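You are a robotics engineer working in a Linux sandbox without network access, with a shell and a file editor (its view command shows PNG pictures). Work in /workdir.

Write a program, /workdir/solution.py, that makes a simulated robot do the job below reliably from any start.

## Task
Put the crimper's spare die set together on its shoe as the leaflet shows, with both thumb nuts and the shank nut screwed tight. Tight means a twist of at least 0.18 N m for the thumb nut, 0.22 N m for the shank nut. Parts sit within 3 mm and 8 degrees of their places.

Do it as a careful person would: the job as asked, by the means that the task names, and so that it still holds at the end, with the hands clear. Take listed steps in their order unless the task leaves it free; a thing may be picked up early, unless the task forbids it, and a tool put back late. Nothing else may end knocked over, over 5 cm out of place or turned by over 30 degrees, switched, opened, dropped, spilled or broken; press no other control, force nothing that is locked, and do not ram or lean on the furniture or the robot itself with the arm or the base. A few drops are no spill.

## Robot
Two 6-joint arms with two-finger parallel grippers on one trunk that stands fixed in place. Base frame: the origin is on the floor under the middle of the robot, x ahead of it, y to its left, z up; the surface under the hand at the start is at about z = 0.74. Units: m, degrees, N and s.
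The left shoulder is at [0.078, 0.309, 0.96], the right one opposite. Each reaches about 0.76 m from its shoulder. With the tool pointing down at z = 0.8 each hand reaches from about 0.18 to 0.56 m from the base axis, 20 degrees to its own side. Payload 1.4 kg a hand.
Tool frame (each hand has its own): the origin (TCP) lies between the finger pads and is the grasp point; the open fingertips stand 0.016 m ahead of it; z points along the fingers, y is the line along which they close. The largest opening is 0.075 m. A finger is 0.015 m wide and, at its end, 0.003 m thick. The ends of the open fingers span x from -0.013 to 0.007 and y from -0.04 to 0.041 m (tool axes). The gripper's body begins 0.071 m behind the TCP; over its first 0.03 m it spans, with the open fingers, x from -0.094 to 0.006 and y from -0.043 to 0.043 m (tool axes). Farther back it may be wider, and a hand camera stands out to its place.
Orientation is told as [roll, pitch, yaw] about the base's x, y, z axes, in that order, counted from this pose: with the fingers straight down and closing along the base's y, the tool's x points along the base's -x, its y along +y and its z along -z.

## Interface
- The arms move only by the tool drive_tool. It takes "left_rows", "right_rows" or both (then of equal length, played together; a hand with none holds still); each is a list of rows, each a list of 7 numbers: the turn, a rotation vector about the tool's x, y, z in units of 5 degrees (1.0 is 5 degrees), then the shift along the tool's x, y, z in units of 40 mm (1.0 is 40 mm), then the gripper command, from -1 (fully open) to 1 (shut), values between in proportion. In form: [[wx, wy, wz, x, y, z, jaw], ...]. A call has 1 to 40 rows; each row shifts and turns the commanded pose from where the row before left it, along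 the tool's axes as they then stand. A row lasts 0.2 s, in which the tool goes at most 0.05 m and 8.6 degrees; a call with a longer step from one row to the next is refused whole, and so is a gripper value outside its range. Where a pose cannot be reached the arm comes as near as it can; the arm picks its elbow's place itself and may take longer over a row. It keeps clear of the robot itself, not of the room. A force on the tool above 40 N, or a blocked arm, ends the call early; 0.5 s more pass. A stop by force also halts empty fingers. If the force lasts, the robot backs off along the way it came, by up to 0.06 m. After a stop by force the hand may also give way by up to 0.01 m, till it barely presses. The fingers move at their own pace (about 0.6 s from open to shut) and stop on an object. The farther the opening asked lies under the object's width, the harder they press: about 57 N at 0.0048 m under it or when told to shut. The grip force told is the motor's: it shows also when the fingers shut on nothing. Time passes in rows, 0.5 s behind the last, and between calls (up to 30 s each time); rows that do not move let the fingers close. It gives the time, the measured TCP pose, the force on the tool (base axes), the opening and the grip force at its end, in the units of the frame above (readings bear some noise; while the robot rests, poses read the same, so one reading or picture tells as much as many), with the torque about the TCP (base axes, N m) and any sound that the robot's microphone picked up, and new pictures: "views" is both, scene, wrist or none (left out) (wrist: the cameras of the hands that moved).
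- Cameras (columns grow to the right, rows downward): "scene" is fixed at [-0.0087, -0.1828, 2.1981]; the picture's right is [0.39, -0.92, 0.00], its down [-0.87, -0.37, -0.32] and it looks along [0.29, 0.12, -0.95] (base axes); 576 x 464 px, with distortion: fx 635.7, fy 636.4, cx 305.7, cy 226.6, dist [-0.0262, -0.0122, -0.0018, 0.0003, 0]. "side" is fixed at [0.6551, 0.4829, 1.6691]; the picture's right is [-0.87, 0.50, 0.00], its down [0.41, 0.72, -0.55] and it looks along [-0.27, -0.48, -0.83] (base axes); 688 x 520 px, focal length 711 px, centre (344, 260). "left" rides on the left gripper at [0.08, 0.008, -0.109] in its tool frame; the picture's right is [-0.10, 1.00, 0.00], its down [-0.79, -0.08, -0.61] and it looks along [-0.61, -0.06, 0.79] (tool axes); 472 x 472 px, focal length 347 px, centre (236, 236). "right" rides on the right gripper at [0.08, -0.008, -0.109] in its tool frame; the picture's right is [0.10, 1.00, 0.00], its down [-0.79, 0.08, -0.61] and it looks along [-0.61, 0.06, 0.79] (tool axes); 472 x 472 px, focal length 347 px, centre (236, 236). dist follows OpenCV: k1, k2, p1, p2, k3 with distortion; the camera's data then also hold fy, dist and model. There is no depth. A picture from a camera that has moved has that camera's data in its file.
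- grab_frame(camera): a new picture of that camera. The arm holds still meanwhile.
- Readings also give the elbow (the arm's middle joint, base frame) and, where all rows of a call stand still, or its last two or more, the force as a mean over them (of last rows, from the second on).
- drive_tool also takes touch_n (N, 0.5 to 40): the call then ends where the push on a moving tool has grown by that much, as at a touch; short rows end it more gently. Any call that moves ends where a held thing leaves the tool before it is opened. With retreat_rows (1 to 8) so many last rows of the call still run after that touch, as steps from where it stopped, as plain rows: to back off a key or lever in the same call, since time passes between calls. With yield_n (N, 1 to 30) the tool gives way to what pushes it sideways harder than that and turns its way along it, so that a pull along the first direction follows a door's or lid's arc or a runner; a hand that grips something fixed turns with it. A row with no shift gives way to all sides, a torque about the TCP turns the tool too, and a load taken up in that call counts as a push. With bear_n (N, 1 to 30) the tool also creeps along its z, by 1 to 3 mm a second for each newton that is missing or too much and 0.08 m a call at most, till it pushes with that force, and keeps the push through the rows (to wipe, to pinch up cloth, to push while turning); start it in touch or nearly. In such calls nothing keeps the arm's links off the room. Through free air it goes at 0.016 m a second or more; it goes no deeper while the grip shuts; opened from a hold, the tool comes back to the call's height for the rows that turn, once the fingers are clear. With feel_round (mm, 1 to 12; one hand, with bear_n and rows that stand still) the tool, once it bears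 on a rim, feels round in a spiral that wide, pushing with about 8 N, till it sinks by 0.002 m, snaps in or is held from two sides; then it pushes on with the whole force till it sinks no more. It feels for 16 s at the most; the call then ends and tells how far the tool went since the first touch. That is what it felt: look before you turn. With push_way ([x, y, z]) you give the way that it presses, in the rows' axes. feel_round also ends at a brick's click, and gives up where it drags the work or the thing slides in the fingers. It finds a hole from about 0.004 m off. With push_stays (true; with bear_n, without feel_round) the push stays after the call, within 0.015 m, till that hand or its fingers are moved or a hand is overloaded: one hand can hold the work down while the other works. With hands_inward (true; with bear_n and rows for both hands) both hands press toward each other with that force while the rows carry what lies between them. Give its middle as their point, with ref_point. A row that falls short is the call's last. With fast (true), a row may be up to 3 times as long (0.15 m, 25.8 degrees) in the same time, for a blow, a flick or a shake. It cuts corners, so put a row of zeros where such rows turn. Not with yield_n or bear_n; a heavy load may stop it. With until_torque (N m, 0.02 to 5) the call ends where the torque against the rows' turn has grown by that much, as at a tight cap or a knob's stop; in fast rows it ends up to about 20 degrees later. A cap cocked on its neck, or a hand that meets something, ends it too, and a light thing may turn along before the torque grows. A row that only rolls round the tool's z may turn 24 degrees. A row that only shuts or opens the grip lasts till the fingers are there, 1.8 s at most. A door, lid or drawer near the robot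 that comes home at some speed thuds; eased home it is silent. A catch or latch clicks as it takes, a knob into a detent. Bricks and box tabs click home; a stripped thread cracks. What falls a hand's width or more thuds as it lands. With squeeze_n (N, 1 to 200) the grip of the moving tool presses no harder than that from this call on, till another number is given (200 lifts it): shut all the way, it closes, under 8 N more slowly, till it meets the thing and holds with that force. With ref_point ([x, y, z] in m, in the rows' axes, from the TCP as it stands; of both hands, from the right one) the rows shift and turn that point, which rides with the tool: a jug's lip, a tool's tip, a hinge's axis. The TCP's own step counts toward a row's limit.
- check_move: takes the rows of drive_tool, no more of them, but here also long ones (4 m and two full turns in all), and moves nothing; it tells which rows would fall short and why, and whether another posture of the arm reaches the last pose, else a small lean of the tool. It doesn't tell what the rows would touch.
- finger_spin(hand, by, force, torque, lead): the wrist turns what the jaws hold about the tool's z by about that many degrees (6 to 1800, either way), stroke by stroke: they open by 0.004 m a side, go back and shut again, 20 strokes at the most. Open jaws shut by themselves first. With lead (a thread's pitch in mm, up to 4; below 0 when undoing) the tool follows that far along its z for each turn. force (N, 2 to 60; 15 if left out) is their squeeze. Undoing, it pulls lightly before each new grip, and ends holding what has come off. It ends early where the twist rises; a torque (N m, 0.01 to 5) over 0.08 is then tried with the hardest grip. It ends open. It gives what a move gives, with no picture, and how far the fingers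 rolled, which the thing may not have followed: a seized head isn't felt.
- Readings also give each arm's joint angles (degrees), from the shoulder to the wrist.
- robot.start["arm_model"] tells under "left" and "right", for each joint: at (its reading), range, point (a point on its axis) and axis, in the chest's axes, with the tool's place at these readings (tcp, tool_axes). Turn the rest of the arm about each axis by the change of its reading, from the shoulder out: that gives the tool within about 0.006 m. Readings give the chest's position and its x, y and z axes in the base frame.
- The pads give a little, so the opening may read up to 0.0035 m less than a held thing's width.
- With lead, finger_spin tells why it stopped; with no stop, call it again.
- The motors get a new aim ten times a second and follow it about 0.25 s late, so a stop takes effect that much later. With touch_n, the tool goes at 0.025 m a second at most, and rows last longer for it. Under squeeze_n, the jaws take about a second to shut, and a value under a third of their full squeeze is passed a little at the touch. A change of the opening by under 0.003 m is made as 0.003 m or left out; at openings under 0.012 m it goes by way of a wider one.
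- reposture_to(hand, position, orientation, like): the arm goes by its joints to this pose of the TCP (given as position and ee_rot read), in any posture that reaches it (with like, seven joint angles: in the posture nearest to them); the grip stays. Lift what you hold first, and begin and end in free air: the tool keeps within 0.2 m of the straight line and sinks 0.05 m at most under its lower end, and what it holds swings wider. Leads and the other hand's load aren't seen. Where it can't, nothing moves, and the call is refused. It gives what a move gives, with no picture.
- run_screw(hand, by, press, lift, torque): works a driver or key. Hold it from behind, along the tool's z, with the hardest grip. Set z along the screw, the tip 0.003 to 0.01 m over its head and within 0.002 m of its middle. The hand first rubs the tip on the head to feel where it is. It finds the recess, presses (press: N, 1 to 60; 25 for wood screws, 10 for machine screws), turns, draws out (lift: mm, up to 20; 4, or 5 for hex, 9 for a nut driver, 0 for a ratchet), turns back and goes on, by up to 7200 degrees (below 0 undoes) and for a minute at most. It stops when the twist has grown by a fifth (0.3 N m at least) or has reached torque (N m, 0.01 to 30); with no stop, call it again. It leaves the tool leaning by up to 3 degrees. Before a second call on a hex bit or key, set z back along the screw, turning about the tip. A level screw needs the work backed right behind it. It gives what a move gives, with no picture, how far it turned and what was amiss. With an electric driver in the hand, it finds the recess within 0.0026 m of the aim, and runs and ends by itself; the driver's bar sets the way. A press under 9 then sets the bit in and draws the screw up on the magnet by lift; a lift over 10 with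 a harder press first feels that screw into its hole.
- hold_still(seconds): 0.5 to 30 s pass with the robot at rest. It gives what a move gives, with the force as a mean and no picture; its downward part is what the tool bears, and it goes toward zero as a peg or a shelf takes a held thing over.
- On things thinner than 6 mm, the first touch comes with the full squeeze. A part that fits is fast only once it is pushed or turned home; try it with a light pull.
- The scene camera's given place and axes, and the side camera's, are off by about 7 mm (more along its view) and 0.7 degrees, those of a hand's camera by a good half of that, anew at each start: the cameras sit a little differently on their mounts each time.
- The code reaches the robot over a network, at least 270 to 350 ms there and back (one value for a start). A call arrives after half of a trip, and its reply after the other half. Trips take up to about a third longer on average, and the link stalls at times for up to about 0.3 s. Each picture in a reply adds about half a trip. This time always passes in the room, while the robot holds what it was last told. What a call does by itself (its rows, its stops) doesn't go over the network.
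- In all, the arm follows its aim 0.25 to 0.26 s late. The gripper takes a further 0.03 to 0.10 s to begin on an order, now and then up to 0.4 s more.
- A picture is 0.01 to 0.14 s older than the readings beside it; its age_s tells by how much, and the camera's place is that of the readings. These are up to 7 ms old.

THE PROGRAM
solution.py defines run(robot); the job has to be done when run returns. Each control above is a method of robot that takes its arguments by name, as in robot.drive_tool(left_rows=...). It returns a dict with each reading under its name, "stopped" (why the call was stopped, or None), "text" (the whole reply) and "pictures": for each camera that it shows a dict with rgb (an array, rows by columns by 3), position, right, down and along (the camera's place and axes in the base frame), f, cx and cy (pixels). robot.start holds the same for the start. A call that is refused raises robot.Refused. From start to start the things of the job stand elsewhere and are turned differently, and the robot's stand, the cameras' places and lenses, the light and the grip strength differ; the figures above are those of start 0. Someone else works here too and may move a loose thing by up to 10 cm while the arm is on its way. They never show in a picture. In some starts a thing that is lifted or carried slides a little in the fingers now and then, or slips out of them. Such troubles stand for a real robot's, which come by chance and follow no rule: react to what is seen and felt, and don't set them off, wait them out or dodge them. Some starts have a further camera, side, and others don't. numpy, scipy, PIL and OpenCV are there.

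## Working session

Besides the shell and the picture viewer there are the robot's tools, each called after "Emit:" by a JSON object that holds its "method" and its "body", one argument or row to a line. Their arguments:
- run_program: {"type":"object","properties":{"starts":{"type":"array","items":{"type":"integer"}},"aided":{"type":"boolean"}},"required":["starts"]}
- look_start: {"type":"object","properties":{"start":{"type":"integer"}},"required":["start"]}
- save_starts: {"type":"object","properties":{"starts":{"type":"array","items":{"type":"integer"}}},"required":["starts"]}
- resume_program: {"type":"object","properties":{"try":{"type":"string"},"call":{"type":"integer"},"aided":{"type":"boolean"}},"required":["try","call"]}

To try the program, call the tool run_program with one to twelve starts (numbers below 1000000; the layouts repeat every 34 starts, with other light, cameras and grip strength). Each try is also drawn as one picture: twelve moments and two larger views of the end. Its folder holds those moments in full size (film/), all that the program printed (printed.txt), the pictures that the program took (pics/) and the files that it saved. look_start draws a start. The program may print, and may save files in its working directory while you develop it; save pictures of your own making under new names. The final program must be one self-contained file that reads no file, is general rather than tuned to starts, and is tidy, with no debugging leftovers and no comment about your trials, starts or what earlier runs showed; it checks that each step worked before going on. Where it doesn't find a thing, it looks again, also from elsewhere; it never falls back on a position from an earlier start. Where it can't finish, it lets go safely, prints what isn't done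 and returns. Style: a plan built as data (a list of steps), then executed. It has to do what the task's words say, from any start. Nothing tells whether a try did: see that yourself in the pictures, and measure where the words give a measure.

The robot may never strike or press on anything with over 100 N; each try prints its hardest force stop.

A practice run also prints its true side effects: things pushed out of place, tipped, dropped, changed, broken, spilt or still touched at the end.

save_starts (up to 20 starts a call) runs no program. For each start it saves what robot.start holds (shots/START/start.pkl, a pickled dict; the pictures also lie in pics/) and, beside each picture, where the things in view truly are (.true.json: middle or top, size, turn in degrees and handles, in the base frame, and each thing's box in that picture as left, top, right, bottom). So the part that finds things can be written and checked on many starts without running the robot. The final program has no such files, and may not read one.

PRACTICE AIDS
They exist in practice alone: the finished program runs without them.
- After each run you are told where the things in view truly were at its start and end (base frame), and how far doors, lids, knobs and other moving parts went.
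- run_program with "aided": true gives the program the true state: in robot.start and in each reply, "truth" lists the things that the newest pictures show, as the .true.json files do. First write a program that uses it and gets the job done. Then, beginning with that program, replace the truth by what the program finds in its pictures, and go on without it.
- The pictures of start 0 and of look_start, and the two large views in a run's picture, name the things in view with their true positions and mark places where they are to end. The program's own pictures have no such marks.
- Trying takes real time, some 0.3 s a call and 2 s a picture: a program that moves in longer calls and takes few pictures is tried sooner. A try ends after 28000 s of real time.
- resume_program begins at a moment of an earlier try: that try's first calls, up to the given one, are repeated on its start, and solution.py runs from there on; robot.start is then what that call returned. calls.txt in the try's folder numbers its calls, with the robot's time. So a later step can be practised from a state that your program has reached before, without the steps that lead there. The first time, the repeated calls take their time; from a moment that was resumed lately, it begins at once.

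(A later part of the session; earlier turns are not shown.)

View /workdir/tmp/m.png

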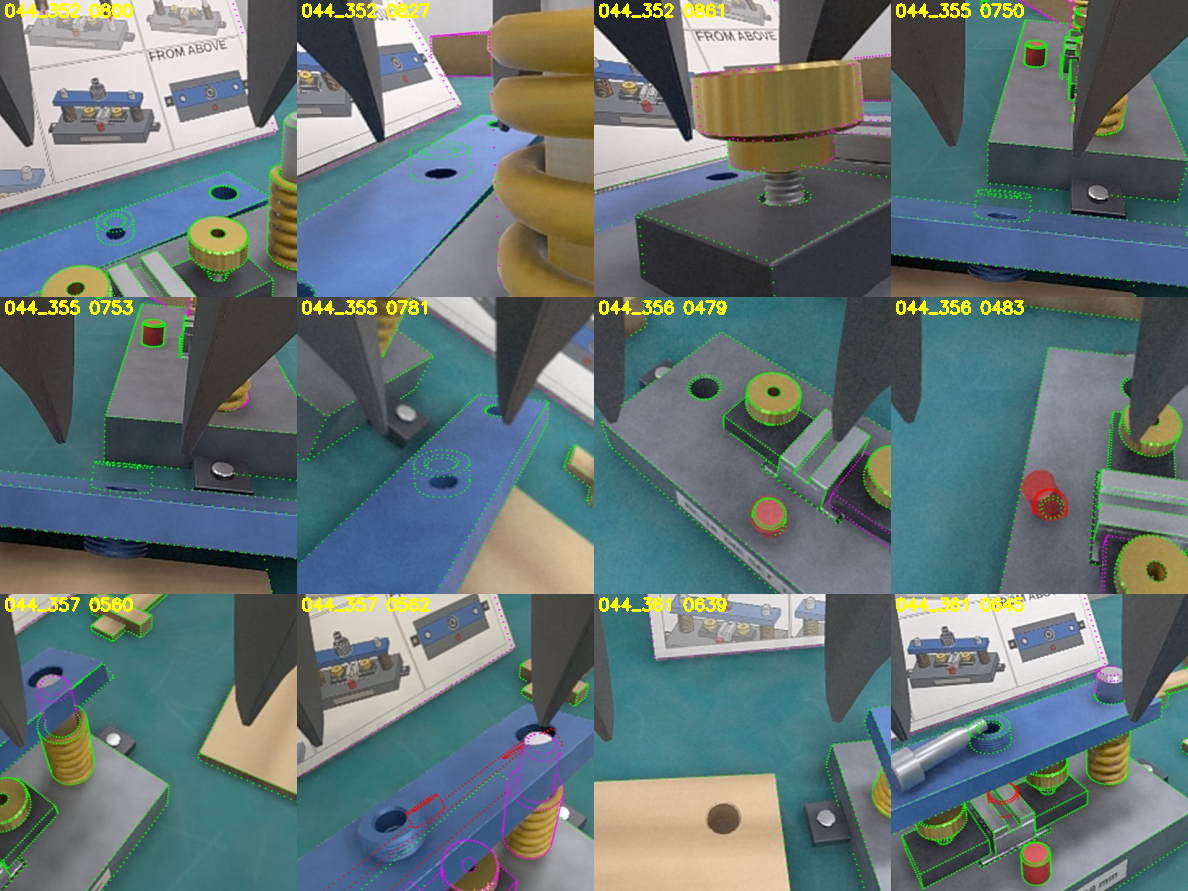

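```bash
cd /workdir && wc -l parts/*.py && cat parts/65_finder.py
```

```text
   156 parts/10_geometry.py
   213 parts/20_shapes.py
   127 parts/25_kinds.py
   228 parts/30_pictures.py
   137 parts/40_estimate.py
   172 parts/50_arm.py
    94 parts/55_terrain.py
   138 parts/60_world.py
   223 parts/65_finder.py
   246 parts/70_planner.py
    63 parts/75_routes.py
   137 parts/78_scout.py
   217 parts/80_worker.py
   150 parts/85_screwing.py
   137 parts/90_plan.py
  2438 total


# ------------------------------------------------------------------ finding things

@dataclass
class Find:
    """A thing fitted to a patch: score tells how much it explains, trust how well."""
    score: float
    trust: float
    kind: Kind
    T: np.ndarray
    covariance: np.ndarray
    match: Match


class Finder:
    """Tries the things that are not yet known on what is unexplained in one picture.

    A thorough finder also thinks of parts that have fallen over or onto the shoe.
    """

    BENCH = np.array([(0.15, -0.8), (1.0, 0.8)])

    def __init__(self, world, picture, camera, thorough=False):
        self.world, self.picture, self.camera, self.thorough = world, picture, camera, thorough
        self.mat = np.zeros(picture.free.shape, np.uint8)
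        points = cv2.findNonZero(cv2.erode(picture.colours["mat"].astype(np.uint8), np.ones((9, 9))))
        if points is not None:
            cv2.fillConvexPoly(self.mat, cv2.convexHull(points), 1)

    @cached_property
    def taken(self):
        """The pixels along the shoe's edges, which are no sign of a part."""
        return self.picture.drawn(SHOE.shape, invert(self.camera.pose) @ self.world.shoe.pose)

    def ground(self):
        return self.world.terrain(without=self.world.missing(FIXTURES + PARTS))

    def coloured(self, kind):
        return np.any([self.picture.colours[name] for name in kind.colours], axis=0)

    def unexplained(self):
        """The pixels that are neither the mat nor a known thing; a large thing explains only its own colour."""
        picture, back = self.picture, invert(self.camera.pose)
        odd = picture.free & ~picture.colours["mat"]
        for thing in self.world.things:
            shown = odd & picture.silhouette(thing.shape, back @ thing.pose, 3) if thing.known else np.False_
            if shown.any() and thing.kind in (HOLDER, BOARD, REST):
                shown &= np.linalg.norm(picture.tint - np.median(picture.tint[shown], axis=0), axis=2) < 0.17
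            elif shown.any() and thing.kind in ((SHOE, *PARTS) if self.thorough else (SHOE, PLATE)):
                shown &= self.coloured(thing.kind)
                if thing.kind is SHOE and self.thorough:
                    shown &= ~self.blots(back @ thing.pose)
            odd &= ~shown
        return odd

    def blots(self, T):
        """The pixels on the shoe's top that are much darker or brighter than the rest of it."""
        top, light = self.picture.silhouette(SHOE_FACE, T) & self.picture.free, self.picture.image[..., 1] + 6
        return top & (abs(np.log(light / np.median(light[top]))) > 0.22) if top.any() else top

    def point(self, pixel, z):
        """Where the sight line through a pixel comes down to height z."""
        eye, way = self.camera.pose[:3, 3], self.camera.pose[:3, :3] @ self.picture.ray(pixel)
        return eye + way * (z - eye[2]) / min(way[2], -0.05)

    def scale(self, pixel):
        """What a pixel spans on the table."""
        return length(self.point(pixel, TABLE + 0.01) - self.camera.pose[:3, 3]) / self.picture.focal[0]

    def patches(self, odd):
        """The middles of the unexplained patches on the bench, as (pixel, radius in m), the largest first."""
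        depth = cv2.distanceTransform(cv2.morphologyEx(odd * self.mat, cv2.MORPH_CLOSE, np.ones((3, 3))), cv2.DIST_L2, 5)
        patches = []
        while depth.max() >= 1.9:
            radius, pixel = cv2.minMaxLoc(depth)[1::2]
            point, scale = self.point(pixel, TABLE + 0.01), self.scale(pixel)
            if (self.BENCH[0] < point[:2]).all() and (point[:2] < self.BENCH[1]).all() and radius * scale > 3 * MM:
                patches.append((np.array(pixel), radius * scale))
            cv2.circle(depth, pixel, int(1.6 * radius + 0.008 / scale), 0, -1)
        return patches

    def guesses(self, kind, pixel, terrain):
        """Poses in which a thing of this kind could rest so that it shows at pixel, and whether that is usual."""
        for number, rest in enumerate(kind.rests[:None if self.thorough else kind.usual]):
            middle, upright = apply(rest, kind.middle)[2], abs(rest[2, 2]) > 0.95
            near = np.linspace(self.point(pixel, TABLE + middle), self.point(pixel, TABLE + middle + 0.03), 6)
            levels = [TABLE, *terrain.height(near, 8).tolist()] if kind.pinches else [TABLE]
            if kind is PLATE:
                levels = [TABLE + 6 * MM]
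            if kind is SHOE:
                yaws = range(-120, -60, 5)
            else:
                yaws = range(0, 180 if not kind.round else 1 if upright else 360, 10)
            for level, yaw in itertools.product({round(level / 0.004): level for level in levels}.values(), yaws):
                yield shifted(*self.point(pixel, level + middle)[:2], level) @ turned(Z, yaw) @ rest, number < kind.usual

    def doubt(self, kind, T, terrain):
        """How far from T a thing may really be: on uneven ground it may lean."""
        if not kind.pinches:
            return spread((10, 10, 0.05), (0.02, 0.02, 4))
        if kind is PLATE:
            return recast(spread((8, 8, 6), (10, 5, 5)), T[:3, :3])
        corners = apply(T, kind.shape.corners)
        ground = terrain.height(np.vstack([corners, corners.mean(axis=0)]), 3)
        uneven = max(abs(ground - corners[:, 2].min())) > 2 * MM
        squat = np.ptp(corners[:, 2]) < 1.5 * kind.radius
        lean = 12 if uneven and squat else 0.4 if abs(T[2, 2]) > 0.99 else 4
        return spread((8, 8, 7 if uneven else 1), (lean, lean, 6))

    def possible(self, kind, T, terrain):
        """Whether a thing at T would neither hover nor stick in something else."""
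        points = apply(T, kind.shape.points)
        lowest = (points[:, 2].min() - TABLE) / MM
        hovering = (points[:, 2] - terrain.height(points, 3)).min() > (22 if kind is PLATE else 5) * MM
        sticking = any(thing.shape.contains(apply(invert(thing.pose), points), 7 * MM).any()
                       for thing in self.world.things if thing.known and kind.pinches)
        return lowest > -6 and not hovering and not sticking

    def judged(self, kind, T, usual, rough, odd, terrain):
        """A thing fitted near T and judged by its edges and by the patch it covers; None if it will not do."""
        picture, back, large = self.picture, invert(self.camera.pose), kind.large
        covariance = recast(self.doubt(kind, T, terrain), lever=-T[:3, :3] @ kind.middle)
        doubt = recast(covariance, back[:3, :3]) + (self.world.filter.haze(T, self.camera) if kind is SHOE else 0.0)
        prior = (kind.shape, back @ T, doubt, self.world.in_front_of(kind.shape, back @ T, self.camera))
        match = picture.fit(*prior, rough.locate(*prior).T)
        framed = 0.2 if kind is LEAFLET else 0.5 if large else 0.85
        shown = 0 if large else 0.6 * len(picture.visible(kind.shape, match.T))
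        if (match.count < max(40, shown) or picture.framed(kind.shape, match.T) < framed
                or kind is not SHOE and not self.possible(kind, self.camera.pose @ match.T, terrain)):
            return None
        pixel = length(apply(match.T, kind.middle)) / picture.focal[0] / MM
        inside = picture.silhouette(kind.shape, match.T) & picture.free
        around = picture.silhouette(kind.shape, match.T, int(7 / pixel) + 2) & ~picture.silhouette(kind.shape, match.T, 2)
        covered = (odd & self.coloured(kind))[inside].mean()
        bare = picture.colours["mat"][inside].mean() * (0.2 if kind.shiny else 1)
        borrowed = 0 if large else self.taken[picture.drawn(kind.shape, match.T)].mean()
        trust = (match.support - (0.1 if large else 0.4) * odd[around].mean() - 0.5 * max(0, bare - 0.2)
                 - 2.5 * max(0, 0.27 - covered) - 0.6 * max(0, borrowed - 0.1) - (0 if usual else 0.04)
                 - self.world.disbelief(kind, apply(self.camera.pose @ match.T, kind.middle)))
        score = (trust - 0.42) * match.count * min(kind.shape.spacing, 4) + (covered - bare) * inside.sum() * pixel ** 2 / 15
        return Find(score, trust, kind, T, covariance, match)

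    def tried(self, kind, pixel, odd, terrain):
        """The best fits of one kind of thing near a pixel, begun in a picture so small that few guesses will do."""
        rough, size, back = self.picture, kind.radius / self.scale(pixel), invert(self.camera.pose)
        reward = (odd & self.coloured(kind)) - (0.2 if kind.shiny else 1.0) * self.picture.colours["mat"]
        while size > 34:
            rough, size, reward = rough.halved, size / 2, halve(reward)
        reward = (reward * 3 / size ** 2).astype(np.float32)
        slid = sorted((rough.slide(kind.shape, back @ T, int(0.8 * size) + 3, (), reward) + (T, usual)
                       for T, usual in self.guesses(kind, pixel, terrain)), key=lambda entry: -entry[0])
        for _, moved, guess, usual in slid[:2] + [entry for entry in slid[2:] if entry[3]][:1]:
            place = apply(guess, kind.middle)
            T = shifted(*(self.point(self.picture.project(apply(moved, kind.middle)), place[2]) - place)) @ guess
            yield self.judged(kind, T, usual, rough, odd, terrain)

    def best(self, kinds, pixel, radius, odd, terrain):
        """The thing that best explains a patch."""
        disc = odd & (np.linalg.norm(np.indices(odd.shape).T - pixel[::-1], axis=2).T < radius / self.scale(pixel) + 3)
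        finds = [find for kind in dict.fromkeys(kinds)
                 if self.coloured(kind)[disc].mean() > 0.3 and (0.1 if kind.large else 0.06) < radius / kind.radius < 1.1
                 and (kind.large or self.scale(pixel) < 1.1 * MM)
                 for find in self.tried(kind, pixel, odd, terrain) if find]
        return max(finds, key=lambda find: find.score, default=None)

    def note(self, thing, T, covariance, match):
        self.world.put(thing, T, covariance)
        self.world.filter.update(thing, self.camera, match)
        thing.match = match

    def discover_leaflet(self):
        """Try the leaflet all over the bench behind the shoe: its face has to hide the mat, and its foot to stand on it."""
        picture, back = self.picture, invert(self.camera.pose)

        def on_mat(T, points):
            pixels = picture.project(apply(back @ T, points))
            u, v = np.round(pixels[picture.shows(pixels)]).astype(int).T
            return 0.5 + (picture.colours["mat"][v, u] - 0.5).sum() / len(points)

        grid = itertools.product(range(-200, 201, 20), range(60, 300, 15), range(-16, 17, 4))
        places = sorted((self.world.shoe.pose @ shifted(x * MM, y * MM) @ turned(Z, yaw) for x, y, yaw in grid),
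                        key=lambda T: on_mat(T, LEAFLET_FACE) - on_mat(T, LEAFLET_FOOT))
        odd, terrain = self.unexplained(), self.ground()
        finds = [self.judged(LEAFLET, T, True, picture.halved, odd, terrain) for T in places[:6]]
        find = max(filter(None, finds), key=lambda find: find.score, default=None)
        if find: dev_find(self, find, True, 0.4)
        if find and find.trust > 0.4:
            self.note(self.world.all(LEAFLET)[0], find.T, find.covariance, find.match)

    def discover_at(self, kind, T):
        """Try a missing part just where it is likely to be; there it need not show as a patch."""
        world, back, doubt = self.world, invert(self.camera.pose), spread((3, 3, 2), 0.4)
        middle, U = apply(T, kind.middle), back @ T
        if world.missing([kind]) and U[2, 3] < 0.4 and all(length(other.middle - middle) > 0.015 for other in world.known([kind])):
            match = self.picture.suited(kind.shape, U).locate(kind.shape, U, recast(doubt, back[:3, :3]),
                                                              world.in_front_of(kind.shape, U, self.camera))
            if (match.count > 70 and match.support - world.disbelief(kind, middle) > 0.62
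                    and self.picture.framed(kind.shape, match.T) > 0.75):
                dev_find(self, Find(0, match.support, kind, T, doubt, match), True, 0)
                self.note(world.missing([kind])[0], T, doubt, match)

    def discover(self, kinds, trust):
        """Note the missing things of these kinds that fit with at least this trust."""
        if not self.world.missing(kinds):
            return
        odd, terrain = self.unexplained(), self.ground()
        for pixel, radius in self.patches(odd):
            missing = self.world.missing(kinds)
            find = missing and odd[pixel[1], pixel[0]] and self.best(kinds, pixel, radius, odd, terrain)
            thing = find and next((thing for thing in missing if thing.kind is find.kind), None)
            if find: dev_find(self, find, thing, trust)
            if thing and find.trust > trust:
                self.note(thing, find.T, find.covariance, find.match)
                odd, terrain = self.unexplained(), self.ground()

    def discover_large(self):
        for kinds, trust in (((HOLDER, BOARD, CARTON), 0.7), ((HOLDER, BOARD, CARTON), 0.55), ((PLATE,), 0.6), ((REST,), 0.57)):
            self.discover([thing.kind for thing in self.world.missing(kinds)], trust)

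    def leads(self):
        """The places of the small patches that are left unexplained."""
        return [self.point(pixel, TABLE + 0.015) for pixel, radius in self.patches(self.unexplained()) if radius < 0.08]
```

```bash
cd /workdir && cat parts/25_kinds.py parts/60_world.py
```

```text
# ------------------------------------------------------------------ kinds of things

@dataclass
class Pinch:
    """A place to take a part, in its frame (mm): the fingers meet at centre, along axis."""
    centre: tuple
    axis: np.ndarray
    width: float
    depths: tuple = (8, 4)
    cost: float = 0.0
    round: bool = True


@dataclass(eq=False)
class Grip:
    """The tool's pose in a part's frame."""
    T: np.ndarray
    pinch: Pinch
    cost: float


@dataclass(eq=False)
class Kind:
    """A kind of thing.  It may rest upright or turned by one of topples; the first usual of these are common.

    Between two grips a round part may be laid down as in its first topple.
    """
    name: str
    shape: Shape
    colours: tuple
    pinches: tuple = ()
    round: bool = False
    reversible: bool = False
    shiny: bool = False
    weight: float = 0.0
    topples: tuple = ()
    usual: int = 1

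    @cached_property
    def middle(self):
        return (self.shape.corners.min(axis=0) + self.shape.corners.max(axis=0)) / 2

    @cached_property
    def radius(self):
        return np.linalg.norm(self.shape.corners - self.middle, axis=1).max()

    @property
    def large(self):
        return self.radius > 0.06

    def grounded(self, R):
        """The pose in which the part, turned by R, touches a level surface with its middle over the origin."""
        T = pose(R) @ shifted(*-self.middle)
        return shifted(z=-apply(T, self.shape.corners)[:, 2].min()) @ T

    @cached_property
    def rests(self):
        """The poses in which the part lies on a level surface; upright first."""
        return [self.grounded(rotation(axis * angle * DEG)) for axis, angle in ((Y, 0), *self.topples)]

    @cached_property
    def grips(self):
        grips = []
        for pinch, angle, aside in itertools.product(self.pinches, range(0, 360, 5), (0, 4)):
            along = rotation(pinch.axis * angle * DEG) @ (X if pinch.axis[2] else -Z)
            R = np.c_[np.cross(pinch.axis, along), pinch.axis, along]
            for rank, depth in enumerate(pinch.depths):
                T = pose(R, (pinch.centre - R @ (aside, 0, FINGERTIP - depth)) * MM)
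                hand = apply(T, hand_at((pinch.width + 1.5) * MM))
                if not self.shape.contains(hand).any():
                    grips.append(Grip(T, pinch, pinch.cost + 0.5 * rank + 0.08 * aside))
        return grips

    def equivalents(self, T):
        """The poses in which the part looks just as it does at T."""
        if not self.round:
            poses = [T, T @ turned(Z, 180)]
        elif abs(T[2, 2]) > 0.95:
            poses = [T @ turned(Z, angle) for angle in range(0, 360, 15)]
        else:
            level = np.arctan2(T[2, 1], T[2, 0]) / DEG
            poses = [T @ turned(Z, level), T @ turned(Z, level + 180)]
        over = shifted(*2 * self.middle) @ turned(Y, 180)
        return poses + [U @ over for U in poses if self.reversible]

    def miss(self, T, upright):
        """How far the part at T is from an upright pose: aside and above in mm, and turned in degrees."""
        step = min((gap(U, upright) for U in self.equivalents(T)), key=lambda step: length(step[3:]))
        return length(step[:2]) / MM, step[2] / MM, length(step[3:5] if self.round else step[3:]) / DEG


SHOE = Kind("shoe", SHAPES["shoe"], ("grey",))
LEAFLET = Kind("leaflet", SHAPES["leaflet"], ("grey", "wood"))
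HOLDER = Kind("holder", SHAPES["holder"], ("wood",))
BOARD = Kind("board", SHAPES["board"], ("wood",))
REST = Kind("rest", SHAPES["rest"], ("wood",))
CARTON = Kind("carton", SHAPES["carton"], ("wood", "yellow", "grey"))
BLOCK = Kind("die block", SHAPES["die block"], ("grey",),
             (Pinch((0, 0, 16), X, 24, (6, 3), 0, False), Pinch((0, 0, 12), Y, 36, (6, 3), 0.3, False)),
             shiny=True, weight=1.8, topples=((X, 90), (Y, 180), (Y, 114)))
CLAMP = Kind("clamp", SHAPES["clamp"], ("grey",),
             (Pinch((0, 0, 7), Y, 28, (3.5, 2), 0, False), Pinch((0, 0, 7), X, 36, (3.5, 2), 0, False),
              Pinch((11, 0, 7), Y, 28, (2.5,), 1.2, False), Pinch((0, 7, 7), X, 36, (2.5,), 1.2, False)),
             reversible=True, weight=0.75, topples=((X, 90), (Y, 90)))
THUMB_NUT = Kind("thumb nut", SHAPES["thumb nut"], ("yellow", "wood", "grey"),
                 (Pinch((0, 0, 10), Y, 24.6, (4, 2)), Pinch((0, 0, 7), Y, 24.6, (2.5,), 5.0)),
                 round=True, weight=0.4, topples=((Y, 90), (Y, 180)))
PIN = Kind("stop pin", SHAPES["stop pin"], ("red",), (Pinch((0, 0, 21), Y, 14, (5, 3)), Pinch((0, 0, 17), Y, 14, (3,), 5.0)),
           round=True, weight=0.1, topples=((Y, 90), (Y, 77), (Y, 180)), usual=3)
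PILLAR = Kind("pillar", SHAPES["pillar"], ("grey",), (Pinch((0, 0, 78), Y, 16, (10, 4)),),
              round=True, reversible=True, shiny=True, weight=1.4, topples=((Y, 90),))
SPRING = Kind("spring", SHAPES["spring"], ("yellow",), (Pinch((0, 0, 33), Y, 26, (10, 6)),),
              round=True, reversible=True, weight=0.4, topples=((Y, 90),))
PLATE = Kind("punch plate", SHAPES["punch plate"], ("blue",),
             (Pinch((0, 0, 8), Y, 40, (4.5, 3), 0, False),
              *(Pinch((0, 0, 18), rotation(Z * angle * DEG) @ X, 20.4, (2.3,), 4.0) for angle in range(-60, 61, 20))),
             weight=3.0, topples=((X, 20), (X, -20)), usual=3)
PUNCH = Kind("punch", SHAPES["punch"], ("grey",), (Pinch((0, 0, 42), Y, 16, (4, 2)), Pinch((0, 0, 30), Y, 9.8, (2.5,), 5.0)),
             round=True, shiny=True, weight=0.3, topples=((Y, 82), (Y, 180)))
SHANK_NUT = Kind("shank nut", SHAPES["shank nut"], ("grey",),
                 (Pinch((0, 0, 14), Y, 34, (8, 4)), Pinch((0, 0, 36), Y, 15.8, (7, 4), 0.3),
                  Pinch((0, 0, 21.5), Z, 43, (8, 4), 2.0, False)),
                 round=True, weight=0.9, topples=((Y, 91), (Y, 114), (Y, 180)), usual=3)
FIXTURES = (SHOE, LEAFLET, HOLDER, BOARD, REST, CARTON)
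PARTS = (PLATE, SPRING, SPRING, PILLAR, PILLAR, SHANK_NUT, BLOCK, CLAMP, CLAMP, THUMB_NUT, THUMB_NUT, PIN, PUNCH)


# ------------------------------------------------------------------ the world

class Thing(Frame):
    """A thing that was seen keeps its last pose when it is no longer known to be there."""

    def __init__(self, kind, T=np.eye(4)):
        super().__init__()
        self.kind, self.shape, self.T, self.match, self.seat = kind, kind.shape, T, None, None
        self.seen = self.known = self.given_up = False
        self.pushed = np.zeros(3)

    @property
    def middle(self):
        return apply(self.pose, self.kind.middle)


class World:
    """The things on the table, all placed in the shoe's frame, and the cameras that look at them."""

    SKIDS = (spread((0.05, 0.05, 0), (0, 0, 0.05)), spread((3, 3, 0), (0, 0, 3)))
    SHIFTS = (spread((0.08, 0.08, 0.05), 0.08), spread((3, 3, 1.5), (3, 3, 8)))
    SLIDES = (spread((0.3, 0.05, 0.3), (0.2, 0.4, 0.2)), spread((2.5, 0.1, 2.5), (1, 2, 1)), spread((6, 0.5, 6), (2, 5, 2)))

    def __init__(self, robot):
        self.robot, self.filter, self.arms, self.mishaps, self.phantoms = robot, Filter(), [], [], []
        self.arms.extend(Arm(robot, side, self.filter, self.arms) for side in ARM_BASE)
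        self.things = [self.filter.add(Thing(kind)) for kind in FIXTURES + PARTS]
        self.shoe = self.things[0]
        self.scene = self.filter.add(Frame())
        self.filter.attach(self.scene, None, axes_pose(robot.start["pictures"]["scene"]), spread(9, 0.7))

    def all(self, kind):
        return [thing for thing in self.things if thing.kind is kind]

    def known(self, kinds):
        return [thing for thing in self.things if thing.kind in kinds and thing.known]

    def missing(self, kinds):
        return [thing for thing in self.things if thing.kind in kinds and not thing.known]

    def loose(self):
        return [part for part in self.known(PARTS) if not part.seat]

    def terrain(self, without=(), more=()):
        left_out = [*without, *(arm.held for arm in self.arms)]
        return Terrain([thing for thing in self.things if thing.seen and thing not in left_out] + list(more))

    def misgiving(self, arm, T):
        """What it costs to bring the tool near to a pose in which something has gone wrong for this arm."""
        return sum(3 * np.exp(-np.sum(((T - U) / (0.8, 0.8, 0.8, 0.1)) ** 2)) for other, U in self.mishaps if other is arm)

    def disbelief(self, kind, middle):
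        """What is taken off a find where such finds have not stood a closer look before."""
        return 0.05 * sum(other is kind and length(place - middle) < 0.015 for other, place in self.phantoms)

    def put(self, thing, T, covariance):
        """Note that thing lies at T in the base frame."""
        parent = None if thing is self.shoe else self.shoe
        back = invert(parent.pose) if parent else np.eye(4)
        if thing.kind.round:
            spinless = np.eye(6) - np.outer(np.r_[0, 0, 0, T[:3, 2]], np.r_[0, 0, 0, T[:3, 2]])
            covariance = spinless @ covariance @ spinless
        self.filter.attach(thing, parent, back @ T, recast(covariance, back[:3, :3]))
        thing.seen, thing.known, thing.given_up = True, True, False

    def unsettle(self, part, height):
        """Allow for a part having moved within its play, and up or down by about height mm."""
        self.filter.loosen(part, spread((0.6, 0.6, height), (0.5, 0.5, 0 if part.kind.round else 0.5)))

    def in_front_of(self, shape, T, camera, besides=None):
        """The known things that may hide a shape at T from the camera, with their poses before it."""
        def cone(shape, T):
            corners = apply(T, shape.corners)
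            middle = corners.mean(axis=0)
            radius = np.linalg.norm(corners - middle, axis=1).max()
            return middle / length(middle), np.arcsin(min(1.0, radius / length(middle)))

        back, (way, angle), others = invert(camera.pose), cone(shape, T), []
        for thing in self.things:
            if thing.known and thing is not besides:
                other_way, other_angle = cone(thing.shape, back @ thing.pose)
                if np.arccos(np.clip(way @ other_way, -1, 1)) < angle + other_angle:
                    others.append((thing.shape, back @ thing.pose))
        return others

    def _slacks(self, thing):
        """How far a thing may have moved in its parent's frame since it was last seen, the likeliest first."""
        if thing is self.shoe:
            return [np.zeros((6, 6))]
        if thing.kind in FIXTURES:
            return self.SKIDS
        if thing.parent is self.shoe:
            shifts = self.SHIFTS[:1] if thing.seat else self.SHIFTS
            return [recast(shift, lever=-thing.T[:3, :3] @ thing.kind.middle) for shift in shifts]
        return [recast(slide, lever=thing.T[:3, 3] - Z * 0.01) for slide in self.SLIDES]

    def measure(self, thing, picture, camera):
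        """Fit a known thing in a picture and learn from that; one that plainly is not there is no longer known."""
        T, covariance = self.filter.expect(thing, camera)
        picture, others = picture.suited(thing.shape, T), self.in_front_of(thing.shape, T, camera, thing)
        shown, best = len(picture.visible(thing.shape, T, others)), None
        if shown < 20:
            return
        needed, wariness = (0.4, 0.02) if any(arm.held is thing for arm in self.arms) else (0.5, 0.0)
        for slack in self._slacks(thing):
            doubt = covariance + recast(slack, T[:3, :3] @ thing.T[:3, :3].T)
            match = picture.locate(thing.shape, T, doubt, others)
            surprise = gap(match.T, T) @ np.linalg.solve(doubt + spread(0.3, 0.3), gap(match.T, T))
            kept = picture.drawn(thing.shape, match.T).sum() / picture.drawn(thing.shape, T).sum()
            worth = match.support * min(1.0, 1.05 * kept, 1.1 * match.count / shown) - wariness * surprise
            if worth > needed and surprise < 30:
                thing.match, best, needed = match, slack, worth + 0.1
                if worth > 0.72:
                    break
            needed = max(needed, 0.5)
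        if thing.match:
            self.filter.loosen(thing, best)
            self.filter.update(thing, camera, thing.match)
        elif thing.parent is self.shoe and not thing.seat and T[2, 3] < 0.35:
            thing.known = shown < 0.6 * len(thing.shape.outline(invert(T)[:3, 3]))

    def look(self, arm):
        """Take a picture and measure everything known that it shows, the largest things first."""
        picture, back = arm.picture(), invert(arm.camera.pose)
        shown = {}
        for thing in self.things:
            thing.match = None
            if thing.known and thing.kind is not LEAFLET and length(apply(back, thing.middle)) < 0.5:
                shown[thing] = len(picture.visible(thing.shape, back @ thing.pose)) * thing.shape.spacing
        for thing in sorted(shown, key=lambda thing: -shown[thing] * (3 if thing is self.shoe else 1)):
            if shown[thing]:
                self.measure(thing, picture, arm.camera)
        return picture

    def overview(self):
        return Picture(self.robot.grab_frame(camera="scene")["pictures"]["scene"])
```

```bash
cd /workdir && cat parts/70_planner.py parts/78_scout.py
```

```text
# ------------------------------------------------------------------ planning

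@dataclass(eq=False)
class Seat:
    """A place for a part: at T in the frame of a thing.

    The part is clear of everything entry mm above it and counts as in below sunk mm.  It may be let go
    at the heights in drops, and has to be centred to within play mm.
    """
    on: Thing
    T: np.ndarray
    entry: float = 0.0
    sunk: float = np.inf
    drops: tuple = (0,)
    play: float = 2.0

    @property
    def pose(self):
        return self.on.pose @ self.T


@dataclass
class Hold:
    """One way for an arm to have a part in its fingers at one place; turn is one of the part's symmetries."""
    cost: float
    arm: Arm
    grip: Grip
    turn: np.ndarray
    opening: float
    drop: float


class Planner:
    """Finds the cheapest series of picks and placings that takes a part to its seat."""

    CRAMPED = {2: 2.5, 3: 1.2, 5: 0.4, 8: 0.1}
    REGRIP, HOPELESS = 3.0, 5.0
    SPOTS = ((0.34, 0.0), (0.36, -0.22), (0.36, 0.22))

    def __init__(self, world, part, without=(), more=()):
        self.world, self.part, self.kind = world, part, part.kind
        self.terrain = world.terrain([part, *without], more)

    @staticmethod
    def strain(arm, q):
        """What it costs to work near the end of a joint's range or with a straight elbow."""
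        reading = arm.joints.reading_for(q)
        slack = np.minimum(reading - JOINT_LOW, JOINT_HIGH - reading) / DEG
        return (np.maximum(0, 1 - slack / (12, 12, 34, 10, 12, 15)) ** 2).sum() * 8

    def grazes(self, T, grip, hand):
        """Whether a hand on its way to a grip would touch the part itself, which lies at T."""
        far = (invert(T) @ backed(T @ grip.T, 5000))[:3, 3]
        return self.kind.shape.hides(far, apply(grip.T, hand), MM).any()

    def holds(self, T, gaps, rise, drops=(0,), care=1.0, grips=None, arms=None):
        """For each arm and grip, the best way to hold the part at T and to rise from there."""
        tries = {}
        for part, grip in itertools.product(self.kind.equivalents(T), grips or self.kind.grips):
            tool = part @ grip.T
            tilt = np.arctan2(-tool[2, 0], -tool[2, 2]) / DEG
            if -45 < tilt < 72 and abs(tool[2, 1]) < 0.6:
                for arm in arms or self.world.arms:
                    q = arm.solve(tool, 3)
                    if q is not None and (doubt := self.world.misgiving(arm, tool)) < self.HOPELESS:
                        cost = care * ((tilt - 5) / 40) ** 2 + self.strain(arm, q) + 0.1 * q[5] ** 2 + grip.cost / 2
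                        tries.setdefault((arm, grip), []).append((cost + doubt, part))
        holds = {}
        for (arm, grip), entries in tries.items():
            best = None
            for (cost, part), drop in itertools.product(sorted(entries, key=lambda entry: entry[0]), drops):
                cost += 0.1 * drop
                risen = None if best and cost >= best.cost else arm.solve(raised(part @ grip.T, rise), 3)
                if risen is None:
                    continue
                cost += 0.25 * self.strain(arm, risen)
                q = arm.solve(raised(part @ grip.T, drop))
                for spare in gaps if q is not None else ():
                    opening = (grip.pinch.width + 2 * spare) * MM
                    room = self.terrain.room(arm, q, hand_at(opening))
                    total = cost + self.CRAMPED.get(room, 0) + 0.2 * (gaps[0] - spare)
                    if room and (not best or total < best.cost) and (grips or not self.grazes(part, grip, hand_at(opening))):
                        best = Hold(total, arm, grip, invert(T) @ part, opening, drop)
            if best:
                holds[arm, grip] = best
        return holds

    def picks(self, moved=np.eye(4)):
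        return self.holds(moved @ self.part.pose, (9, 5.5, 3.5), 45)

    def placings(self, seat, **choice):
        return self.holds(seat.pose, (8, 5, 3), seat.entry + 30, seat.drops, 2 if seat.entry else 1, **choice)

    def free_seats(self, rests=()):
        """Poses in which the part could be laid down on free table, in one of rests or else as it lies best."""
        shoe = self.world.shoe.pose
        x, y = np.mgrid[-0.4:0.4:0.01, -0.17:0.05:0.01]
        points = apply(shoe, np.c_[x.ravel(), y.ravel(), np.zeros(x.size)])
        crowding = sum(self.terrain.height(points + offset * reach, 32) > TABLE + MM
                       for offset in BALL[BALL[:, 2] == 0] for reach in (0.005, 0.04, 0.07))
        for spot, rest in itertools.product(self.SPOTS, rests or self.kind.rests[:2 if self.kind.round else 1]):
            places = points[np.argsort(np.linalg.norm(points[:, :2] - spot, axis=1) + 0.02 * crowding)[:150]]
            for yaw in range(0, 360 if abs(rest[2, 2]) < 0.95 else 1 if self.kind.round else 180, 30):
                skin = apply(turned(Z, yaw) @ rest, self.kind.shape.points)
                free = (place for place in places if self.terrain.height(skin + place, 12).max() < TABLE + MM)
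                for place in itertools.islice(free, 1):
                    yield Seat(self.world.shoe, invert(shoe) @ shifted(*place) @ turned(Z, yaw) @ rest)

    def placing(self, arm, seat):
        """The seat and the hold for the part as it now sits in the fingers.

        If seat cannot be reached, that is free table, where the part comes down askew if there is no other way.
        """
        grips = [Grip(invert(self.part.T), arm.pinch, 0.0)]
        askew = [self.kind.grounded(tool_axes(-75, tilt) @ self.part.T[:3, :3]) for tilt in (10, 35)]
        for seats in ([seat] if seat else [], self.free_seats(), self.free_seats(askew)):
            options = [(each, hold) for each in seats for hold in self.placings(each, grips=grips, arms=[arm]).values()]
            if options:
                return min(options, key=lambda option: option[1].cost)
        raise Trouble(f"no place to put the {self.kind.name} down")

    def stops(self, picks, away):
        """The holds at free seats, away from the part; if no pick suits any, also with the part lying as it does now."""
        stops = {}
        for rests in ((), [self.kind.grounded(self.part.pose[:3, :3])]):
            if not any(key in places for key in picks for places in stops.values()):
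                stops |= {seat: self.placings(seat) for seat in self.free_seats(rests)
                          if length(gap(seat.pose, self.part.pose)[:2]) >= away}
        return stops

    def tumbles(self):
        """Free seats in which the part is turned as far toward upright as one grip allows, to settle as it will."""
        R = self.kind.equivalents(self.part.pose)[0][:3, :3]
        for axis, angle in itertools.product((X, Y), (-80, -60, 60, 80)):
            U = R @ rotation(axis * angle * DEG)
            if U[2, 2] > R[2, 2] + 0.4 and any(pinch.axis @ axis > 0.99 for pinch in self.kind.pinches):
                yield from self.free_seats([self.kind.grounded(U)])

    def first_transfer(self, goal):
        """The first pick of the best series to goal (to some other free place without one), and where it leads."""
        picks, last = self.picks(), self.placings(goal) if goal else {}
        queue, order = [], itertools.count()

        def extend(cost, picks, seat, places, first):
            keys = [key for key in picks if key in places]
            if keys:
                key = min(keys, key=lambda key: picks[key].cost + places[key].cost)
                heapq.heappush(queue, (cost + picks[key].cost + places[key].cost, next(order), seat,
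                                       first or (picks[key], seat)))

        extend(0.0, picks, goal, last, None)
        if queue and queue[0][0] < min(hold.cost for hold in picks.values()) + self.REGRIP + 1:
            return queue[0][3]
        hopeful = picks and (last or not goal)
        stops = self.stops(picks, 0.0 if goal else 0.08) if hopeful else {}
        for seat, places in stops.items():
            extend(self.REGRIP, picks, seat, places, None)
        while queue:
            cost, _, seat, first = heapq.heappop(queue)
            if seat is goal or not goal:
                return first
            if seat in stops:
                regrips = stops.pop(seat)
                extend(cost, regrips, goal, last, first)
                for other, places in stops.items():
                    extend(cost + self.REGRIP, regrips, other, places, first)
        for seat in self.tumbles() if hopeful else ():
            extend(-15 * seat.pose[2, 2], picks, seat, self.placings(seat), None)
        if not queue:
            raise Blocked(f"no way to take the {self.kind.name} to its place")
        return queue[0][3]


class Shover(Planner):
    """Plans to push a part that no grip suits to where it has more room and is nearer to an arm."""

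    SHUT_HAND, SHUT_TIP = hand_at(0.0), np.array([(x, y, FINGERTIP) for x in (-7, 7) for y in (-3, 3)]) * MM

    def __init__(self, world, part):
        super().__init__(world, part)
        self.points, self.crowded = apply(part.pose, part.shape.points), world.terrain()

    def slides(self):
        """The shifts that the part is free to make, each with what it costs; undoing the last push costs extra."""
        for angle, far in itertools.product(range(0, 360, 20), (0.012, 0.025, 0.05, 0.08)):
            shift = rotation(Z * angle * DEG) @ X * far
            swept, end = np.vstack([self.points + shift * share for share in (0.6, 0.8, 1)]), self.points + shift
            if (self.terrain.height(swept, 2) < swept[:, 2] + 4 * MM).all():
                near = sum(self.terrain.height(end, margin).max() > end[:, 2].min() + 4 * MM for margin in Terrain.MARGINS)
                out = min(length((end.mean(axis=0) - base)[:2]) for base in ARM_BASE.values())
                awkward = 80 * max(out - 0.48, 0.28 - end[:, 0].min(), 0)
                yield near + awkward + 6 * (shift @ self.part.pushed < 0) - 30 * far + CHANCE.random(), shift

    def pushes(self, shift):
        """Holds with the shut fingers behind the part's middle or about its rear end, each with its push."""
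        way = shift / length(shift)
        rear, aside = (self.points @ way).min(), np.cross(Z, way) * 5 * MM
        end = self.points[self.points @ way < rear + 6 * MM].mean(axis=0)
        for extra, aim in ((0, self.points.mean(axis=0)), (1, end), (2, end + aside), (2, end - aside)):
            aim = np.r_[(aim + way * (rear - aim @ way))[:2], self.points[:, 2].min() + 4.5 * MM]
            for arm, turn, tilt, roll, back in itertools.product(self.world.arms, (-40, 0, 40), (5, 25, 37, 50),
                                                                 (0, -90, 90), (0.008, 0.013, 0.02)):
                R = tool_axes(arm.bearing(aim) + turn, tilt) @ rotation(Z * roll * DEG)
                tip = self.SHUT_TIP @ R.T
                touch = pose(R, aim - np.r_[tip[:, :2].mean(axis=0), tip[:, 2].min()])
                tools = [shifted(*step) @ touch for step in np.linspace(-way * back, shift - way * 5 * MM, 6)]
                qs = [arm.solve(tool, 3) for tool in (*tools, raised(tools[0], 45))]
                room = all(q is not None for q in qs) and self.crowded.room(arm, qs[0], self.SHUT_HAND)
                if room and all(self.terrain.room(arm, q, self.SHUT_HAND) for q in qs[1:]):
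                    cost = extra + self.CRAMPED.get(room, 0) + tilt / 40 + self.strain(arm, qs[0])
                    grip = Grip(invert(self.part.pose) @ tools[0], None, 0.0)
                    yield Hold(cost, arm, grip, np.eye(4), 0.0, 0), gap(tools[-1], tools[0])[:3]

    def best(self):
        options = []
        for cost, shift in sorted(self.slides(), key=lambda slide: slide[0]):
            pushes = list(self.pushes(shift)) if all(cost < option[0] for option in options) else []
            if pushes and not self.picks(shifted(*shift)):
                cost += 5
            options += [(cost + hold.cost, hold, push) for hold, push in pushes]
        if not options:
            raise Blocked(f"the {self.kind.name} can be neither taken nor pushed")
        return min(options, key=lambda option: option[0])[1:]


def in_the_way(world, part, goal, staying):
    """A loose part, not one of staying, that has to be moved before part can get to goal."""
    ends = [part.middle, goal.pose[:3, 3]] if goal else [part.middle]
    others = sorted((other for other in world.loose() if other not in staying),
                    key=lambda other: min(length(other.middle - end) for end in ends))
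    for count, other in enumerate(others, 1):
        with suppress(Blocked):
            Planner(world, part, without=others[:count]).first_transfer(goal)
            return other
    return None


def walled_in(world, part, ghosts):
    """Whether a part would be much harder to pick up with the ghosts of other parts in their places."""
    def cost(more):
        return min((hold.cost for hold in Planner(world, part, world.loose(), more).picks().values()), default=99)

    later = cost(ghosts)
    return later > 3 and later > cost(()) + 2


class Scout:
    """Moves the arms about and looks for things."""

    NEAR = (0.2, 0.25, 0.31, 0.38, 0.45)

    def __init__(self, robot):
        self.world = World(robot)
        self.busy, self.margin = list(self.world.arms), 32

    @property
    def floor(self):
        """An empty hand travels above the parts, in case one of them is not where it was."""
        return TABLE + (0.12 if self.world.missing(PARTS) else 0.055)

    def follow(self, arm, q):
        if not arm.held:
            arm.make_sure()
        arm.trim = np.zeros(6)
        arm.move(route(arm, self.world.terrain(), q, self.margin, 0.0 if arm.held else self.floor))

    def park(self, besides=None):
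        for arm in [arm for arm in self.busy if arm is not besides]:
            self.follow(arm, np.array([80 if arm.side == "left" else -80, 0, 100, 76, 0, 0]) * DEG)
            self.busy.remove(arm)

    def travel(self, arm, q):
        """Go to q through free air, with the other arm out of the way."""
        self.park(besides=arm)
        self.busy = [arm]
        self.follow(arm, q)

    def view(self, target, arms=None, distances=NEAR, avoid=()):
        """Look at a point from close by; gives the finder for that picture and the tool's pose."""
        arm, q = viewpoint(self.world.terrain(), target, arms or self.world.arms, distances, self.margin, self.floor, avoid)
        self.travel(arm, q)
        if arm.opening < Arm.OPEN:
            arm.drive(arm.fingers(Arm.OPEN) + arm.pause(3))
        return Finder(self.world, self.world.look(arm), arm.camera), arm.pose

    def lookouts(self):
        """Finders for pictures of the whole bench: from the scene camera, then from each raised hand."""
        self.park()
        yield Finder(self.world, self.world.overview(), self.world.scene)
        for arm, (tilt, height) in itertools.product(self.world.arms, ((10, 0.97), (25, 1.04))):
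            inward = -1 if arm.side == "left" else 1
            self.travel(arm, arm.reach(pose(tool_axes(25 * inward, tilt), (0.32, -0.12 * inward, height))))
            yield Finder(self.world, arm.picture(), arm.camera)

    def survey(self):
        """Find the shoe and what else is fixed, and let each arm learn its errors on the shoe."""
        world = self.world
        for finder in self.lookouts():
            finder.discover([SHOE], 0.6)
            if world.shoe.known:
                finder.discover_leaflet()
            if not world.missing([SHOE, LEAFLET]):
                finder.discover_large()
                break
        else:
            raise Trouble(f"the {world.missing(FIXTURES)[0].kind.name} is not to be seen")
        for arm in world.arms:
            earlier = []
            while len(earlier) < 2 or len(earlier) < 5 and not (arm.calibrated and world.shoe.match):
                earlier.append(self.view(world.shoe.middle, [arm], self.NEAR[1 if earlier else 2:], earlier)[1])
            if not (arm.calibrated and world.shoe.match):
                raise Trouble(f"the {arm.side} hand's camera does not make out the shoe")
        self.margin = 20

    def places_to_search(self, effort):
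        """Where the missing parts were, what the scene camera cannot explain, and at last the whole bench."""
        world = self.world
        yield from [thing.middle for thing in world.missing(PARTS) if thing.seen]
        self.park()
        leads = Finder(world, world.overview(), world.scene, effort > 0).leads()
        yield from sorted(leads, key=lambda place: place[1])
        yield from [holder.middle + 0.04 * Z for holder in world.known([HOLDER]) if world.missing([PILLAR])]
        if effort > 1:
            for x, y in itertools.product(np.arange(-0.6, 0.61, 0.12), np.arange(-0.15, 0.3, 0.1)):
                yield apply(world.shoe.pose, np.array([x, y, 0.015]))

    def explained(self, place):
        return any(np.linalg.norm((apply(thing.pose, thing.shape.points) - place)[:, :2], axis=1).min() < 5 * MM
                   for thing in self.world.known([REST, *PARTS]))

    def likely_poses(self, needed, seat):
        """Where missing parts were, the holder's holes for pillars, and the seat for one that slipped over it."""
        world = self.world
        yield from [(part.kind, part.pose) for part in world.missing(PARTS) if part.seen]
        for holder, x, y in itertools.product(world.known([HOLDER]), (-45, 45), (-40, 40)):
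            yield PILLAR, holder.pose @ shifted(x * MM, y * MM, 8 * MM)
        if seat:
            yield needed, seat.pose

    def search(self, needed=None, seat=None):
        """Look about until every part is known, from new sides and less strictly in each round.

        A part that cannot be found is not looked for again until its kind is needed.
        """
        world, earlier = self.world, []

        def sought():
            return [part for part in world.missing(PARTS) if part.kind is needed or not part.given_up]

        for effort, trust in enumerate((0.6, 0.55, 0.51)):
            looked, places = [], self.places_to_search(effort)
            while sought() and (place := next(places, None)) is not None:
                if effort == 0 and self.explained(place) or any(length(place - other) < 0.03 for other in looked):
                    continue
                looked.append(place)
                try:
                    finder, tool = self.view(place, avoid=[T for where, T in earlier if length(where - place) < 0.05])
                except Trouble:
                    continue
                earlier.append((place, tool))
                finder.thorough = effort > 0 or any(part.seen for part in sought())
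                finder.discover_large()
                for kind, T in self.likely_poses(needed, seat):
                    finder.discover_at(kind, T)
                finder.discover(PARTS, trust)
        for part in sought():
            part.given_up = True

    def inspect(self, part, earlier):
        """Make sure of a part from close by, unlike from the poses in earlier, which this adds to.

        A loose part that fits poorly is forgotten, to be found afresh.
        """
        for needed in (0.58, 0.54, 0.5):
            if part.known:
                earlier.append(self.view(part.middle, avoid=earlier)[1])
                if part.match and part.match.support > needed:
                    return
        part.known = bool(part.seat)
        self.world.phantoms.append((part.kind, part.middle))
        raise Trouble(f"the {part.kind.name} is not where it was")
```

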